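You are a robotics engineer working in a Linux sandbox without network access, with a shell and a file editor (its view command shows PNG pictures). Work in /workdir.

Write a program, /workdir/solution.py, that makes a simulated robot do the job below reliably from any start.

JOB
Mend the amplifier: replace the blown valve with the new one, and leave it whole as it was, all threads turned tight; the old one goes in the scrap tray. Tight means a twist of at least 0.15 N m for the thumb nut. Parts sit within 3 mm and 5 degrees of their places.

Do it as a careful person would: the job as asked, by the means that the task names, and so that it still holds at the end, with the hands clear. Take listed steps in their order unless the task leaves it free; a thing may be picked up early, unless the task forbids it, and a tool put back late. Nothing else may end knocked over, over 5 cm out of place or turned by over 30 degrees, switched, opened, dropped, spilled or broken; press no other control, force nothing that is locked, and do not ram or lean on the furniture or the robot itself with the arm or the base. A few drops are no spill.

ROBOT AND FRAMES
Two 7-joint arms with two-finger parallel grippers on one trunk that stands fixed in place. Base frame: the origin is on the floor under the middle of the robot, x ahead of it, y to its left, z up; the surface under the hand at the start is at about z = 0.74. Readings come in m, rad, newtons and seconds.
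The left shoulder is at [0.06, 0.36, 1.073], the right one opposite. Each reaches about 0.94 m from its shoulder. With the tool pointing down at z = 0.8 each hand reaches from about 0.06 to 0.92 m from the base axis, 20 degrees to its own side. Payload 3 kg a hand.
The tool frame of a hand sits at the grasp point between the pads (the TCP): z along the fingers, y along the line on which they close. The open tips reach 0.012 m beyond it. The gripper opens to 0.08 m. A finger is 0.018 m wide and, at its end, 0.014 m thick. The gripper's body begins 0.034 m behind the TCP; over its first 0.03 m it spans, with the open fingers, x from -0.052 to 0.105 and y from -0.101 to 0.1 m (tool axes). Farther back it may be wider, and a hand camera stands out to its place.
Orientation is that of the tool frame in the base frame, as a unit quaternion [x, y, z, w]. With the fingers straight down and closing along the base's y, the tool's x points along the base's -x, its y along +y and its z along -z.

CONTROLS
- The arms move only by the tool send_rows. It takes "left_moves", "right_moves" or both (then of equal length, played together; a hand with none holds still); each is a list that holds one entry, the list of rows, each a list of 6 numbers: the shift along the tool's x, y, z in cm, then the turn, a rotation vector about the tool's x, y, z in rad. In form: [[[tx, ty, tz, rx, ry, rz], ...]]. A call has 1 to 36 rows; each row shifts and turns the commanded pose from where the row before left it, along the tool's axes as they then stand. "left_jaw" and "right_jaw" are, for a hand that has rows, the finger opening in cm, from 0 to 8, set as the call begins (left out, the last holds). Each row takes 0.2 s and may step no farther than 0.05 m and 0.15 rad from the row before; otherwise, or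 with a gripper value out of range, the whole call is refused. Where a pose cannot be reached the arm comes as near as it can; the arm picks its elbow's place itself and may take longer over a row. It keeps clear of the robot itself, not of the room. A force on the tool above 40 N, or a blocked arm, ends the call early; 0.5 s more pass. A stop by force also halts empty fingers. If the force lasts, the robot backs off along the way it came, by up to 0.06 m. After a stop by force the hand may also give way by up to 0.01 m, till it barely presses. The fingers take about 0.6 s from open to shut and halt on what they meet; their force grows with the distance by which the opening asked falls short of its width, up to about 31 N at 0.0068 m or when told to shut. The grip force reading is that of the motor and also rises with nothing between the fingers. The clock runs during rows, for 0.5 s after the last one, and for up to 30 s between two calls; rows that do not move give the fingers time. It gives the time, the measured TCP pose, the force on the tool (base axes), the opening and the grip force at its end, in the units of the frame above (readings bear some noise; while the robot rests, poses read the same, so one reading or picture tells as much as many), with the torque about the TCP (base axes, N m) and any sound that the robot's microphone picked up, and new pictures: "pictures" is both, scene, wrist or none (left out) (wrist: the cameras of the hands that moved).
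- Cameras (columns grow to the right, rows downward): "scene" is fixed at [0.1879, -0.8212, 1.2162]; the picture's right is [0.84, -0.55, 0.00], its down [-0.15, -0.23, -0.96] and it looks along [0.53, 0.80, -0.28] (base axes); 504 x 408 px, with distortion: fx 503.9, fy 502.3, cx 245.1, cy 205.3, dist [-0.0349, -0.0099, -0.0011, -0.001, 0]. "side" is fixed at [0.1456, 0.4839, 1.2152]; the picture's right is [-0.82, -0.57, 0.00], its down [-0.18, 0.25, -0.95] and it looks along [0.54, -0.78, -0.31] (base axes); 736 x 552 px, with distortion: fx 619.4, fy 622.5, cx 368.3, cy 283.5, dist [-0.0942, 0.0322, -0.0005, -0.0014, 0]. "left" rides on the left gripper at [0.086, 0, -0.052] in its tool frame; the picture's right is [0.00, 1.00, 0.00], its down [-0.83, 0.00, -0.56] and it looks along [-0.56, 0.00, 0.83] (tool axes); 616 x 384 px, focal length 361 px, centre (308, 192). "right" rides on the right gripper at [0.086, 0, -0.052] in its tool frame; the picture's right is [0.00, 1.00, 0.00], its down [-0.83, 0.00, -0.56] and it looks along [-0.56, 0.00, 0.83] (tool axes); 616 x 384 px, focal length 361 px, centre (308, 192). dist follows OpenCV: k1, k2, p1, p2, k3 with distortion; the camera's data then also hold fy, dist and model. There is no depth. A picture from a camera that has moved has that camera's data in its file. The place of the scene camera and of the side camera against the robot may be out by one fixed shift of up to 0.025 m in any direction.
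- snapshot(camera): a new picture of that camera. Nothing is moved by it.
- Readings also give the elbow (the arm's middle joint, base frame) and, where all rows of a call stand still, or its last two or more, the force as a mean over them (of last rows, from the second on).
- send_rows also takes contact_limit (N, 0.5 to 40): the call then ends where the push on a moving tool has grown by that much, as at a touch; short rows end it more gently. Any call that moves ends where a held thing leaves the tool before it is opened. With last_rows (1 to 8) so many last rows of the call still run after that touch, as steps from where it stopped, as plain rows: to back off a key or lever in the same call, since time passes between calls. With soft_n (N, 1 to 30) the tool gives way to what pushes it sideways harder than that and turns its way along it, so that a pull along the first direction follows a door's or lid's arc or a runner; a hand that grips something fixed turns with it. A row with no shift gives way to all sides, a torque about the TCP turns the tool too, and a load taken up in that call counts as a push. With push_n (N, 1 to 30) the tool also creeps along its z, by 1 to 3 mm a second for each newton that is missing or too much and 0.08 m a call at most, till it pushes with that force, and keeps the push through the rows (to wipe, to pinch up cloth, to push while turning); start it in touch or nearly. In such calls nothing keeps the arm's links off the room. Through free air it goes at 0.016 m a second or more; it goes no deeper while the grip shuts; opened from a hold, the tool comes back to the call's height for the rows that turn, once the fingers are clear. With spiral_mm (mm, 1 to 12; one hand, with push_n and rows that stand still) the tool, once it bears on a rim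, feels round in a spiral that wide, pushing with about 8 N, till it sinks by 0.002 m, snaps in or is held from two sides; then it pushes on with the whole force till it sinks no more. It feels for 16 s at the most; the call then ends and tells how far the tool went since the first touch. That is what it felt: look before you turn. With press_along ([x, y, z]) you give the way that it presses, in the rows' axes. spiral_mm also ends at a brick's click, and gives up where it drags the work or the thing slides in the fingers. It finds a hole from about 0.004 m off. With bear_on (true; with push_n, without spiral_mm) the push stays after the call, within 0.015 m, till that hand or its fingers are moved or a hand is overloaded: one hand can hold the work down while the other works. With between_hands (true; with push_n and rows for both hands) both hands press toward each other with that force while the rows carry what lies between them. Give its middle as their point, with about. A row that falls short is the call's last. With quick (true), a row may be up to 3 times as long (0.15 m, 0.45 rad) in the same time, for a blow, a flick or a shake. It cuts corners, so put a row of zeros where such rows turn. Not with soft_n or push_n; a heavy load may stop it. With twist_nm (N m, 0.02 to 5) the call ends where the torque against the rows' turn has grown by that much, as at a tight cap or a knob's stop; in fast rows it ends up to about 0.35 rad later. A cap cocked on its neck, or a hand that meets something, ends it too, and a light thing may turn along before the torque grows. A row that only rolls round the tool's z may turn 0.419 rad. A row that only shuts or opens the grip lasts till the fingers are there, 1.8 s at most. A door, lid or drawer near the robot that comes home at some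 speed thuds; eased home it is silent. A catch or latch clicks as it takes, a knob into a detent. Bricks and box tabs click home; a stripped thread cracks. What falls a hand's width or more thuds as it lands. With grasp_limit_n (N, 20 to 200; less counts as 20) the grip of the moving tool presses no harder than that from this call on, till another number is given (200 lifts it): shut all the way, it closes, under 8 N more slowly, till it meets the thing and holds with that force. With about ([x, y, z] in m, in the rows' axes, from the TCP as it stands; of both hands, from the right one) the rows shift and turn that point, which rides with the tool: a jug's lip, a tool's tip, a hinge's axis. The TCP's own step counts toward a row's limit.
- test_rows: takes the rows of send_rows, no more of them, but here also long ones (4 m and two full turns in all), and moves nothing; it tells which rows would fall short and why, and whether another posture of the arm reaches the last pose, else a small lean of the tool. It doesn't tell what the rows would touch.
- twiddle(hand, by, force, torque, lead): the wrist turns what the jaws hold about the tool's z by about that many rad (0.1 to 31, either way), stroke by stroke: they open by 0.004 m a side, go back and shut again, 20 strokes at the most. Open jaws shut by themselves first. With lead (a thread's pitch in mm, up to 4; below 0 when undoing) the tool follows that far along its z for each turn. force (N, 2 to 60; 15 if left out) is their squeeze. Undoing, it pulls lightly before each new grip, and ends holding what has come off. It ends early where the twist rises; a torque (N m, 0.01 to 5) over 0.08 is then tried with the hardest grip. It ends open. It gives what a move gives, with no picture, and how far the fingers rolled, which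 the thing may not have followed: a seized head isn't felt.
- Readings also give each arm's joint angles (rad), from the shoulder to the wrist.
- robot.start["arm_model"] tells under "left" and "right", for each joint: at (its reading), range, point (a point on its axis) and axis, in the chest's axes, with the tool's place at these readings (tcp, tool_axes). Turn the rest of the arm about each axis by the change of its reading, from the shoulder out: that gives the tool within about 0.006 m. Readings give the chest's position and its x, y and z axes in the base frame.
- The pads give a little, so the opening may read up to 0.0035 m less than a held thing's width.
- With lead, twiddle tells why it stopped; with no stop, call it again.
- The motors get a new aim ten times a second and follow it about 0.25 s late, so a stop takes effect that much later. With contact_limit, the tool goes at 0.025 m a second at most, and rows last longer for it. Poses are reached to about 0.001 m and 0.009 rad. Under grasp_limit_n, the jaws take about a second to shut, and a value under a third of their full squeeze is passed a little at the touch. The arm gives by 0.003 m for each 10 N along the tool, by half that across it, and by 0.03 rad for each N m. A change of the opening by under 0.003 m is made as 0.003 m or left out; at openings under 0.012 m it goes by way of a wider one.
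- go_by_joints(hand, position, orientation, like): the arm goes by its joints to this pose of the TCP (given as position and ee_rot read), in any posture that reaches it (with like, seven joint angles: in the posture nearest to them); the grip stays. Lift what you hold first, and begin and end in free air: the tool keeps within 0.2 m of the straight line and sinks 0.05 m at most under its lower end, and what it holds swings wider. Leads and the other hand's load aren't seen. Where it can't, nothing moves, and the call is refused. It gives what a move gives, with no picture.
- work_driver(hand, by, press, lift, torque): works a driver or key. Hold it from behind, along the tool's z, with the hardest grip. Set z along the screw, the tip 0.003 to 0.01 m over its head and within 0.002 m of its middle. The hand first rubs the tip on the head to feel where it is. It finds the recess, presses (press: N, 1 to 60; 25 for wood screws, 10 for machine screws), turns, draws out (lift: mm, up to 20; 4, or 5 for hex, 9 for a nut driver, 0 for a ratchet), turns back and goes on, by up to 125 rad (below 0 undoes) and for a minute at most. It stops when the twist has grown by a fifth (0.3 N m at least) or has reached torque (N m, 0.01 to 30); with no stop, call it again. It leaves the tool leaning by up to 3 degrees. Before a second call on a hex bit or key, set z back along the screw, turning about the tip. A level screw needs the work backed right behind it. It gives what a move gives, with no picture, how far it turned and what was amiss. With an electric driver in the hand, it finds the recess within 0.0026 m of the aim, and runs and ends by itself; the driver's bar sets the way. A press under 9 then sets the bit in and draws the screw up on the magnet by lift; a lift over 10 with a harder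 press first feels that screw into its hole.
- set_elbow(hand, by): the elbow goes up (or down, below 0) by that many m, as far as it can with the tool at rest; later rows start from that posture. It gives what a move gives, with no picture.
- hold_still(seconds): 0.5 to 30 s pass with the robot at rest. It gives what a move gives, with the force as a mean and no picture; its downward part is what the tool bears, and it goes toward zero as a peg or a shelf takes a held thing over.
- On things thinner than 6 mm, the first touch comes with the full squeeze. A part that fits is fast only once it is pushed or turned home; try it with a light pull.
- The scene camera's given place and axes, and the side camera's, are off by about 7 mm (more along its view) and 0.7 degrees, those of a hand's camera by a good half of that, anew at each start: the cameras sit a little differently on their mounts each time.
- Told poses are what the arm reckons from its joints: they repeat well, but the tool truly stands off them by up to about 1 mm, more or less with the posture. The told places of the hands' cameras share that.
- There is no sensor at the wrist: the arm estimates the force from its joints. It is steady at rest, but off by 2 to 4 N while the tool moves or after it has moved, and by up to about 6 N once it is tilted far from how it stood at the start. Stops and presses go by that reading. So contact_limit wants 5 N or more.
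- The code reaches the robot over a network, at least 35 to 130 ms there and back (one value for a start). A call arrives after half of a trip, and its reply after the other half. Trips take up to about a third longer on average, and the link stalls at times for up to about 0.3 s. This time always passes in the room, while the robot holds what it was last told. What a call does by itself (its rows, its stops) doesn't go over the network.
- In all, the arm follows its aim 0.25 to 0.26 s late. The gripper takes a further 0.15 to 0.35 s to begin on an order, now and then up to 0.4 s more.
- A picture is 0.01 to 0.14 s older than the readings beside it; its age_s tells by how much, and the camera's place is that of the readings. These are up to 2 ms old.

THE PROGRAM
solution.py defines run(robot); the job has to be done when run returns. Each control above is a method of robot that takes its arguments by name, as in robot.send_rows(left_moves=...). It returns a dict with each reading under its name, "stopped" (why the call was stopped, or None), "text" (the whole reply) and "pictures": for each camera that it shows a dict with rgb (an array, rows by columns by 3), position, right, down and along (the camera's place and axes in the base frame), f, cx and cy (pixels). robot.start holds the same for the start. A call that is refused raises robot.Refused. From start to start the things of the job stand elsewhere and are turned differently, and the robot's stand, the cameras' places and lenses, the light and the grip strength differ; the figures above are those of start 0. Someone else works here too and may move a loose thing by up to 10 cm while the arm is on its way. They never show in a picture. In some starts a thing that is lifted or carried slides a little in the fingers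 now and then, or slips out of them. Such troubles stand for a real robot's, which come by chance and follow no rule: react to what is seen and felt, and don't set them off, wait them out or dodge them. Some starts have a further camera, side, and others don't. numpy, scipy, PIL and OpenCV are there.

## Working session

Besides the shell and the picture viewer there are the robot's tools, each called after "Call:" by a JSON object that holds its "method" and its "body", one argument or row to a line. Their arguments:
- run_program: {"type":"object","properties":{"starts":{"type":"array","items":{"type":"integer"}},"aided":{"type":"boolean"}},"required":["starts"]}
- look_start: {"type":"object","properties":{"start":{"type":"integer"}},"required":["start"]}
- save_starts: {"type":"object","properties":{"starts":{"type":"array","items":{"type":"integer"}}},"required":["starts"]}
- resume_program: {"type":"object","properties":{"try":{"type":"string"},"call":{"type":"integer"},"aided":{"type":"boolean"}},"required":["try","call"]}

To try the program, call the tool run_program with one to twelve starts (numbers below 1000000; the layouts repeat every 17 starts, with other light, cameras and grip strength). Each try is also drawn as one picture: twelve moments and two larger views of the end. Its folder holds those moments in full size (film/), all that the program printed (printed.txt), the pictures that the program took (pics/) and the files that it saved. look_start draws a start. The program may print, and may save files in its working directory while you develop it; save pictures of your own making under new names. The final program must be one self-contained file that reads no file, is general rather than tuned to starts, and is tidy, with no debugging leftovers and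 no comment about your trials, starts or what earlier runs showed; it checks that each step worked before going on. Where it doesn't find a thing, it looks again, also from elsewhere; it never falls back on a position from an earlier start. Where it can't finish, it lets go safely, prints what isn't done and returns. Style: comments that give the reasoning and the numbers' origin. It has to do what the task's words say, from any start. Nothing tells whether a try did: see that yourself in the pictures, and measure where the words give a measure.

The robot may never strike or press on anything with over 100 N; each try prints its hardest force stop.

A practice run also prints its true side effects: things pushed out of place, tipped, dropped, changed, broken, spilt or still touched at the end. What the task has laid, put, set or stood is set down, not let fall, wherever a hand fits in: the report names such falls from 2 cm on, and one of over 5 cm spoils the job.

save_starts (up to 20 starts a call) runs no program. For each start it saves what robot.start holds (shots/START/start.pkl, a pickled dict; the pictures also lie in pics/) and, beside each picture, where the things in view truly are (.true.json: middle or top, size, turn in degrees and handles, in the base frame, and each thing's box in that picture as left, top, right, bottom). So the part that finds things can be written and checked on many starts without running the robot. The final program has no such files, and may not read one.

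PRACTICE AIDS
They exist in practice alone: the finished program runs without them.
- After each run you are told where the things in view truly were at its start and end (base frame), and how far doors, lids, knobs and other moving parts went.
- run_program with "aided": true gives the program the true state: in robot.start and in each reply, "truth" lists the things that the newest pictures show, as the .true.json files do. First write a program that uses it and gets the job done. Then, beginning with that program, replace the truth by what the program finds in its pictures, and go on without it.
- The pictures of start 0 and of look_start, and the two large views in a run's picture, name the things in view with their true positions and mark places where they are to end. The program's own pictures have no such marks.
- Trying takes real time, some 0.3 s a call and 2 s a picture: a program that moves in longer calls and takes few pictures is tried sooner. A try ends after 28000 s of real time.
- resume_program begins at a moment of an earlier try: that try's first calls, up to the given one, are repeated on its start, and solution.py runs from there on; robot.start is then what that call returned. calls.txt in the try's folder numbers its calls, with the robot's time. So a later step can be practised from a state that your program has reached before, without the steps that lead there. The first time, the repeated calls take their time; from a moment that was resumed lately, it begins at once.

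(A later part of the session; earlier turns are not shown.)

View /workdir/runs/057_start232/film.png

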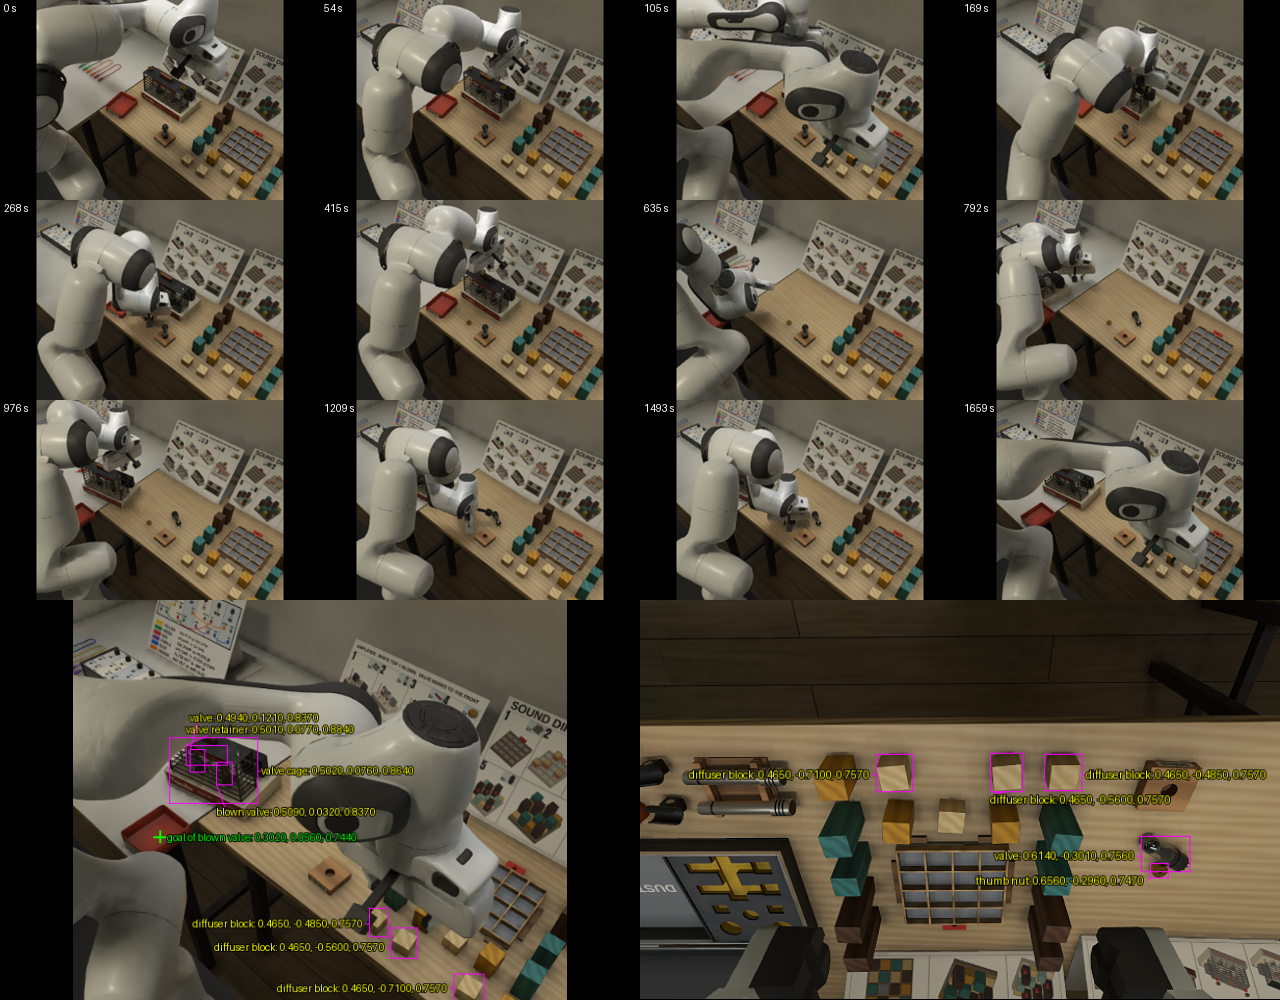

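```bash
cd /workdir && ls && cmp solution.py main_056.py; wc -l main.py main_056.py solution.py
```

```text
__pycache__
dev.py
e1.py
e10.py
e11.py
e12.py
e13.py
e14.py
e15.py
e16.py
e17.py
e2.py
e3.py
e4.py
e5.py
e6.py
e7.py
e8.py
e9.py
ed.py
exp2.py
exp3.py
exp4.py
exp_slip.py
geo.py
job_part.py
lg.sh
lib.py
main.py
main_020.py
main_022.py
main_026.py
main_030.py
main_031.py
main_032.py
main_036.py
main_041.py
main_042.py
main_046.py
main_048.py
main_056.py
marks.pkl
marks2.pkl
motion.py
mount0.npy
pics
reach.py
rep.sh
replay.py
runs
sheet.py
shots
slips.py
solution.py
start0
stub_rim.py
stub_toppled.py
summ.py
t1.py
t10.py
t11.py
t12.py
t13.py
t14.py
t15.py
t16.py
t17.py
t18.py
t19.py
t2.py
t20.py
t21.py
t22.py
t23.py
t24.py
t25.py
t26.py
t27.py
t28.py
t29.py
t3.py
t30.py
t31.py
t32.py
t33.py
t34.py
t35.py
t36.py
t37.py
t38.py
t39.py
t4.py
t42.py
t43.py
t44.py
t45.py
t46.py
t47.py
t48.py
t49.py
t49b.py
t49c.py
t5.py
t57.py
t57b.py
t58.py
t58b.py
t58c.py
t58d.py
t6.py
t7.py
t8.py
t9.py
t_cal.py
t_col.py
t_faces.py
t_free.py
t_m0.py
t_o.py
t_sp.py
v
vision.py
wrap.py
  1907 main.py
  1852 main_056.py
  1852 solution.py
  5611 total
```

```bash
cd /workdir && sed -n 1,420p main.py
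```

```text
"""Replace an amplifier's blown valve, in the order that its leaflet gives.

Off come the two cage nuts, the cage, the retainer's nut and the retainer; the valve with the white
top is laid in the scrap tray; the spare goes in with its mark to the front; all goes back on.
Lengths are in m, angles in rad. The parts' sizes are their own; every place is found in pictures.
"""
import contextlib
import functools
import itertools
import math

import cv2
import numpy as np
from scipy.optimize import least_squares
from scipy.spatial import KDTree
from scipy.spatial.transform import Rotation

PI = math.pi
UP = np.array([0.0, 0.0, 1.0])
DOWN = np.diag([-1.0, 1.0, -1.0])  # the tool's axes with the fingers down, closing along y
CAMERA = np.array([0.086, 0, -0.052])  # in the tool's frame

# The amplifier. Its frame lies on the bench under the middle of the cage, its front towards -x.
BENCH = 0.74
FRONT = -0.041
CHASSIS_TOP = 0.050
CAGE_TOP = 0.175
RETAINER_SEAT = 0.140
VALVE_SEAT = 0.0515  # where the spigot of a seated valve ends
STUD_Y = 0.101
SOCKET_Y = 0.045
THREAD = 0.006  # six turns of thread, under 4 mm of plain tip
PITCH = 0.001
TRAY_FLOOR = 0.004
SPARE_FOOT = BENCH + 0.008  # the spigot hangs in the holder's hole

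NEAR, REACH = 0.33, 0.77  # level distances from a shoulder, fingers down, with 3 cm in hand
ELBOW_HEIGHT = 1.35  # with the upper arm about upright
WRIST_MIDDLE = -0.785  # of the last joint's range
STROKE = 4.7  # leaves that joint 0.5 rad at either end
TRIES = 6  # for each step


class Trouble(Exception):
    """A step did not work out."""


class Slipped(Exception):
    """The part is no longer between the fingers."""


# ---------------------------------------------------------------------------- geometry

def turn(vector):
    return Rotation.from_rotvec(vector).as_matrix()


def rz(angle):
    return turn([0, 0, angle])


def wrap(angle, period=2 * PI):
    return (angle + period / 2) % period - period / 2


def at(xy, z):
    return np.array([xy[0], xy[1], z], float)


def apart(a, b):
    """Level distance."""
    return math.hypot(a[0] - b[0], a[1] - b[1])


def ramp(x, zero, one):
    return np.clip((x - zero) / (one - zero), 0, 1).astype(np.float32)


class Pose:
    """A place and a set of axes; called on points, it takes them into the outer frame."""

    def __init__(self, p=(0, 0, 0), R=np.eye(3)):
        self.p, self.R = np.array(p, float), R

    def __call__(self, points):
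        return self.p + np.asarray(points) @ self.R.T

    def __matmul__(self, other):
        return Pose(self(other.p), self.R @ other.R)

    def inv(self):
        return Pose(-self.R.T @ self.p, self.R.T)

    def nudged(self, six):
        return self @ Pose(six[:3], turn(six[3:]))

    def ahead(self, distance):
        return self @ Pose((0, 0, distance))

    def shifted(self, way):
        return Pose(self.p + way, self.R)

    def raised(self, height):
        return self.shifted(height * UP)

    def level(self, z):
        return Pose(at(self.p, z), self.R)

    def turned(self, angle):
        return Pose(self.p, rz(angle) @ self.R)

    def turn_to(self, other):
        return Rotation.from_matrix(self.R.T @ other.R).as_rotvec()

    @property
    def yaw(self):
        return math.atan2(-self.R[0, 1], self.R[1, 1])

    @property
    def tilt(self):
        return math.acos(min(1.0, abs(self.R[2, 2])))


def tool(p, yaw, lean=0.0):
    """At yaw 0 the camera is on the robot's side; a lean lifts the camera's side."""
    return Pose(p, rz(yaw) @ turn([0, lean, 0]) @ DOWN)


def watching(target, yaw, distance, slant=0.59):
    """The upright tool pose whose camera sees the target this far off the plumb line (0.59: its axis)."""
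    pose = tool((0, 0, 0), yaw)
    sight = np.array([-math.sin(slant), 0, math.cos(slant)])
    return Pose(target - pose(CAMERA + distance * sight), pose.R)


def outline(width, length, r=0.0, centre=(0, 0), step=0.002):
    """Evenly spaced points round a rectangle with corners of radius r."""
    points = []
    for k, (sx, sy) in enumerate(((1, 1), (-1, 1), (-1, -1), (1, -1))):
        a = (k + np.linspace(0, 1, 16)) * PI / 2
        points += zip(sx * (width / 2 - r) + r * np.cos(a), sy * (length / 2 - r) + r * np.sin(a))
    points = np.array(points + points[:1])
    run = np.r_[0, np.cumsum(np.linalg.norm(np.diff(points, axis=0), axis=1))]
    n = 4 * round(run[-1] / step / 4)
    return np.stack([np.interp((np.arange(n) + 0.5) * run[-1] / n, run, c) for c in points.T], 1) + centre


def circle(diameter, centre=(0, 0), step=0.002):
    return outline(diameter, diameter, diameter / 2, centre, step)


def stacked(xy, heights):
    return np.array([at(p, z) for z in heights for p in xy])


def block(width, length, top, centre=(0, 0)):
    """Points that fill an upright block, 1 cm apart, for keeping the gripper off it."""
    axes = [np.linspace(a, b, 1 + math.ceil((b - a) / 0.01))
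            for a, b in ((-width / 2, width / 2), (-length / 2, length / 2), (0, top))]
    return np.stack(np.meshgrid(*axes), -1).reshape(-1, 3) + at(centre, 0)


# ---------------------------------------------------------------------------- seeing

class View:
    """A hand camera's picture, with the camera's place put right by its measured mounting error."""

    def __init__(self, picture, mount):
        self.rgb = picture["rgb"].astype(np.float32)
        self.told = Pose(picture["position"], np.array([picture[k] for k in ("right", "down", "along")]).T)
        self.camera = self.told.nudged(mount)
        self.f, self.centre = picture["f"], np.array([picture["cx"], picture["cy"]])
        # Ratios of the channels do not change with the light's strength.
        logs = np.log(cv2.GaussianBlur(self.rgb, (0, 0), 1) + 3)
        self.rg, self.gb = logs[..., 0] - logs[..., 1], logs[..., 1] - logs[..., 2]
        self.light = np.exp(logs[..., 1])
        self.usable = np.ones_like(self.light)

    def hide(self, points):
        """Leave out the part of the picture that a thing with these corners covers."""
        hull = cv2.convexHull(np.round(self.project(points)).astype(np.int32))
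        cv2.fillConvexPoly(self.usable, hull, 0)

    def project(self, points):
        q = (np.asarray(points) - self.camera.p) @ self.camera.R
        return self.centre + self.f * q[..., :2] / np.maximum(q[..., 2:], 1e-3)

    def sample(self, image, pixels):
        grid = np.asarray(pixels, np.float32)
        if grid.ndim == 2:
            return self.sample(image, grid[None])[0]
        return cv2.remap(image, grid[..., 0], grid[..., 1], cv2.INTER_LINEAR)


def brass(view):
    """Brass has far less blue than green (log ratio near 1.1; the wooden bench has 0.35)."""
    return ramp(view.gb - 0.5 * view.rg, 0.22, 0.4)


def red(view):
    return ramp(view.rg - view.gb, 0.1, 0.3)


def dark_grey(view):
    return ramp(view.light, 160, 110) * ramp(view.rg + view.gb, 0.6, 0.4)


def beech(view):
    return ramp(view.rg, 0.15, 0.27) * ramp(view.rg, 0.65, 0.55) * ramp(view.gb, 0.8, 0.6) * ramp(view.light, 35, 55)


def wiry(view):
    """Dark lines that are under 9 pixels wide."""
    return ramp(cv2.morphologyEx(np.log(view.rgb.max(2) + 10), cv2.MORPH_BLACKHAT, np.ones((9, 9))), 0.1, 0.6)


class Face:
    """The flat top of a thing: its outline and holes at a height over its foot, and its colour."""

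    def __init__(self, height, colour, period, cell, *loops, edges=None, proof=0.55):
        self.height, self.colour, self.period, self.cell, self.loops = height, colour, period, cell, loops
        self.proof = proof  # the support from which a find is believed
        self.edges = edges or (lambda eye: (self.points, self.tangents))  # as seen from a place
        xy = np.vstack(loops)
        along = np.vstack([np.roll(loop, -1, 0) - np.roll(loop, 1, 0) for loop in loops])
        self.points = np.c_[xy, np.full(len(xy), height)]
        self.tangents = np.c_[along / np.linalg.norm(along, axis=1, keepdims=True), np.zeros(len(xy))]
        self.radius = np.linalg.norm(xy, axis=1).max()

    def kernels(self, yaw):
        """Templates for the colour within and for the edges' direction (as doubled angles)."""
        k, R = math.ceil(self.radius / self.cell) + 1, rz(yaw)[:2, :2]
        inside, cos, sin = np.zeros((3, 2 * k + 1, 2 * k + 1), np.float32)
        cv2.fillPoly(inside, [np.round(loop @ R.T / self.cell + k)[:, ::-1].astype(np.int32) for loop in self.loops], 1)
        cells = tuple(np.round(self.points[:, :2] @ R.T / self.cell + k).astype(int).T)
        a = 2 * (np.arctan2(self.tangents[:, 1], self.tangents[:, 0]) + yaw)
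        np.add.at(cos, cells, -np.cos(a) / len(a))
        np.add.at(sin, cells, -np.sin(a) / len(a))
        return inside / inside.sum(), cos, sin


def rim(diameter, z, eye=None):
    """The points and tangents of a level circle, or only of its part that faces the eye."""
    a = np.linspace(0, 2 * PI, round(3000 * diameter), endpoint=False)
    if eye is not None:
        a = math.atan2(eye[1], eye[0]) + np.linspace(-1.2, 1.2, 25)
    out = np.stack([np.cos(a), np.sin(a), 0 * a], 1)
    return diameter / 2 * out + z * UP, np.cross(UP, out)


def joined(*edges):
    return tuple(np.vstack(x) for x in zip(*edges))


# A nut is a knurled head 10 mm thick on a boss 4 mm high; one that has fallen may lie boss up.
HEAD, BOSS, HOLE = 0.0246, 0.014, 0.0064
NUT = Face(0.014, brass, 0, 0.001, circle(HEAD, step=0.001), circle(HOLE, step=0.001),
           edges=lambda eye: joined(rim(HEAD, 0.014), rim(HOLE, 0.014), rim(HEAD, 0.004, eye)))
UPTURNED = Face(0.010, brass, 0, 0.001, circle(HEAD, step=0.001),
                edges=lambda eye: joined(rim(HEAD, 0.010), rim(HOLE, 0.014), rim(BOSS, 0.014), rim(HEAD, 0, eye)))
# Any two long parallel edges bear out two thirds of the cage's or the retainer's outline.
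CAGE = Face(0.125, dark_grey, PI, 0.003, outline(0.066, 0.236, step=0.003),
            *(circle(0.007, (0, y)) for y in (-STUD_Y, STUD_Y)), proof=0.72)
RETAINER = Face(0.008, red, PI, 0.002, outline(0.034, 0.132), circle(0.007),
                *(circle(0.023, (0, y)) for y in (-SOCKET_Y, SOCKET_Y)), proof=0.65)
TRAY = Face(0.035, red, PI, 0.003, outline(0.13, 0.11, 0.012, step=0.003), proof=0.4)  # seen past a load
HOLDER = Face(0.022, beech, PI / 2, 0.002, outline(0.07, 0.07, 0.002))
DOME = np.array([0, 0, 0.078])  # the middle of a valve's top, which is a half ball
GLASS_R, BASE_R = 0.0143, 0.016


def valve_edges(eye):
    """What stands out of a valve whose glass is clear: its base with a lip, a mica disc, and its top."""
    towards = math.atan2(eye[1], eye[0])
    rims = (BASE_R - 0.0003, 0.0148), (BASE_R, 0.0338), (GLASS_R, 0.0745), (GLASS_R, DOME[2])
    parts = [rim(2 * r, z, eye) for r, z in rims]
    graze = math.acos(min(1.0, BASE_R / max(apart(eye, DOME), 1e-6)))
    for a in (towards - graze, towards + graze):
        side = [[BASE_R * math.cos(a), BASE_R * math.sin(a), z] for z in np.linspace(0.017, 0.034, 12)]
        parts.append((np.array(side), np.tile(UP, (12, 1))))
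    sight = (DOME - eye) / np.linalg.norm(DOME - eye)
    across = np.cross(sight, UP)
    across /= np.linalg.norm(across)
    a = np.linspace(0, PI, 36)[:, None]
    out = across * np.cos(a) + np.cross(across, sight) * np.sin(a)
    return joined(*parts, (DOME + GLASS_R * out, np.cross(sight, out)))


def held_cage_edges(eye):
    """From the hand only the plate's long sides show, and the foot of the handle's near end."""
    x = np.linspace(-0.004, 0.004, 16)
    end = np.stack([x, np.full(16, math.copysign(0.033, eye[1])), np.full(16, CAGE.height)], 1)
    near = (CAGE.points[:, 1] * np.sign(eye[1]) > -0.005) & (abs(CAGE.points[:, 1]) < 0.075)
    return np.vstack([CAGE.points[near], end]), np.vstack([CAGE.tangents[near], np.tile([1.0, 0, 0], (16, 1))])


def nearest_edges(view, points, tangents, reach):
    """For each point of a model, the plainest edge within reach pixels across it."""
    pixels = view.project(points)
    along = view.project(points + 1e-4 * tangents) - pixels
    along /= np.linalg.norm(along, axis=1, keepdims=True) + 1e-12
    normal = along[:, ::-1] * [1, -1]
    steps = np.arange(-reach - 1.5, reach + 1.6, 0.5)
    line = pixels[:, None] + steps[:, None] * normal[:, None]
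    profile = sum(view.sample(view.rgb, line + k * along[:, None]) for k in (-1, 0, 1)) / 3
    slope = np.linalg.norm(profile[:, 4:] - profile[:, :-4], axis=2)
    steps, before, peak, after = steps[3:-3], slope[:, :-2], slope[:, 1:-1], slope[:, 2:]
    peak = peak * (peak >= before) * (peak > after)
    best = np.arange(len(peak)), np.argmax(peak * np.exp(-0.5 * (steps / reach) ** 2), 1)
    before, peak, after = before[best], peak[best], after[best]
    offset = steps[best[1]] + 0.25 * np.clip((before - after) / np.minimum(before - 2 * peak + after, -1e-6), -1, 1)
    seen = np.minimum(view.sample(view.usable, line[:, 0]), view.sample(view.usable, line[:, -1])) > 0.99
    # Steps of under 3 grey levels are grain; from 20 on an edge is beyond doubt.
    return pixels + offset[:, None] * normal, normal, seen * ramp(peak, 3, 20), seen


def fit(views, edges, frame, play, local=Pose(), reaches=(5, 3, 2)):
    """Lay a model's edges on the pictures' by shifting and turning its frame.

    play says how far each of the six motions is to be expected (0: not at all). The pose that
    is returned has support: the share of its edge points that the picture bears out.
    """
    play = np.array(play, float)
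    basis = np.diag(play)[play > 0]
    x = np.zeros(len(basis))
    for reach in reaches:
        pose = frame.nudged(x @ basis) @ local
        models = [(view, *edges(pose.inv()(view.camera.p))) for view in views]
        matches = [nearest_edges(view, pose(points), tangents @ pose.R.T, reach) for view, points, tangents in models]
        pixels, normal, weight, seen = map(np.concatenate, zip(*matches))

        def miss(x):
            moved = frame.nudged(x @ basis) @ local
            return ((np.vstack([view.project(moved(points)) for view, points, _ in models]) - pixels) * normal).sum(1)

        error = miss(x)
        J = np.stack([(miss(x + 1e-3 * d) - error) * 1e3 for d in np.eye(len(x))], 1)
        for _ in range(4):
            w = weight / (1 + (error / (0.3 * reach)) ** 2)
            step = -np.linalg.solve(J.T * w @ J + np.eye(len(x)), J.T * w @ error + x)
            x, error = x + step, error + J @ step
    pose = frame.nudged(x @ basis) @ local
    pose.support = (weight * (abs(error) < 1.2)).sum() / max(seen.sum(), 0.5 * len(seen))
    return pose


def search(view, face, centre, radius, count=4):
    """Poses of a face whose thing stands at centre's height within radius of it, the best first.

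    The picture is redrawn as seen from straight above at the face's height, where the face has
    its true size and shape from whatever side the camera looks.
    """
    n = round((radius + face.radius) / face.cell) + 3
    axis = np.arange(-n, n + 1) * face.cell
    X, Y = np.meshgrid(axis + centre[0], axis + centre[1], indexing="ij")
    pixels = view.project(np.stack([X, Y, np.full_like(X, centre[2] + face.height)], -1))
    seen = cv2.erode(view.sample(view.usable, pixels), np.ones((3, 3)))
    top = cv2.GaussianBlur(view.sample(view.rgb, pixels), (0, 0), 0.8)
    gx, gy = cv2.Sobel(top, -1, 0, 1) / 4, cv2.Sobel(top, -1, 1, 0) / 4
    xx, yy, xy = (gx * gx).sum(2), (gy * gy).sum(2), (gx * gy).sum(2)
    weight = seen / (xx + yy + 14 ** 2)  # all edges well over 14 grey levels count alike
    maps = view.sample(face.colour(view), pixels) * seen, (xx - yy) * weight, 2 * xy * weight
    best, yaws = np.zeros((2, *seen.shape))
    for yaw in np.arange(0, face.period, 1.5 * face.cell / face.radius) if face.period else [0]:
        kernels = face.kernels(yaw)
        colour, cos, sin, shown = (cv2.filter2D(m, -1, k, borderType=cv2.BORDER_CONSTANT)
                                   for m, k in zip((*maps, seen), (*kernels, kernels[0])))
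        score = colour * (cos + sin) / np.maximum(shown, 0.65) ** 2  # a third may be out of sight
        yaws[score > best] = yaw
        best = np.maximum(best, score)
    best[np.hypot(X - centre[0], Y - centre[1]) > radius] = 0
    found = []
    for _ in range(count):
        i = np.unravel_index(best.argmax(), best.shape)
        if best[i] < (0.25 if face.period else 0.4):  # the large things are often partly hidden
            break
        pose = fit([view], face.edges, Pose((X[i], Y[i], centre[2]), rz(yaws[i])),
                   (0.01, 0.01, 0, 0, 0, 0.1 * bool(face.period)))
        pose.score, pose.face = best[i], face
        if pose.support > 0.5:
            found.append(pose)
        best[np.hypot(X - X[i], Y - Y[i]) < face.radius] = 0
    return found


def search_oblong(view, face, was, radius):
    """The pose of an oblong face within radius of where it was, or None.

    Three quarters of a long outline still fit when it is shifted along its length, so places up to
    0.1 m farther off must fit worse. From close by too little may show for the search, but enough
    for the edges.
    """
    found = search(view, face, was.p, radius + 0.096)
    found += [fit([view], face.edges, was @ Pose((0, y, 0)), (0.002, 0.002, 0, 0, 0, 0.02), reaches=(8, 5, 3, 2))
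              for y in 0.008 * np.arange(-12, 13)]
    best = max(found, key=lambda pose: pose.support - min(2 * apart(pose.p, was.p), 0.08))
    if best.support < face.proof or apart(best.p, was.p) > radius:
        return None
    return Pose(best.p, rz(was.yaw + wrap(best.yaw - was.yaw, PI)))  # a half turn looks the same


# For things that have toppled: sets of points, each with the colour that it shows or lacks, and its weight.
# The cage is seven rings of wire, 17 mm apart, on four posts under a plate.
WIRES = np.vstack([stacked(outline(0.063, 0.233, step=0.03), 0.003 + 0.017 * np.arange(7)),
                   stacked([*itertools.product((-0.0305, 0.0305), (-0.1155, 0.1155))], np.arange(0.005, 0.12, 0.008))])
CAGE_CUES = (WIRES, wiry, 0.75), (stacked(outline(0.04, 0.22, step=0.02), [0.1235]), dark_grey, 0.25)
RETAINER_CUES = ((stacked(outline(0.031, 0.129, step=0.008), (0.001, 0.007)), red, 1),
                 (stacked(outline(0.042, 0.14, step=0.012), (-0.004, 0.012)), red, -0.5))


def search_toppled(views, cues, solid, centre, radius):
    """The pose of a thing that has rolled onto its long side, or None.

    All six motions are free, so this is a random search: the best guesses breed, with ever smaller
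    changes and in ever sharper pictures. A guess is a place, a height over the bench, yaw, slope and roll.
    """
    random = np.random.default_rng(0)
    corners = np.array(list(itertools.product(*zip(solid.min(0), solid.max(0)))))
    middle, colours = corners.mean(0), [[colour(view) * view.usable for view in views] for _, colour, _ in cues]
    low = centre[0] - radius, centre[1] - radius, 0, -PI, -0.5, 0
```

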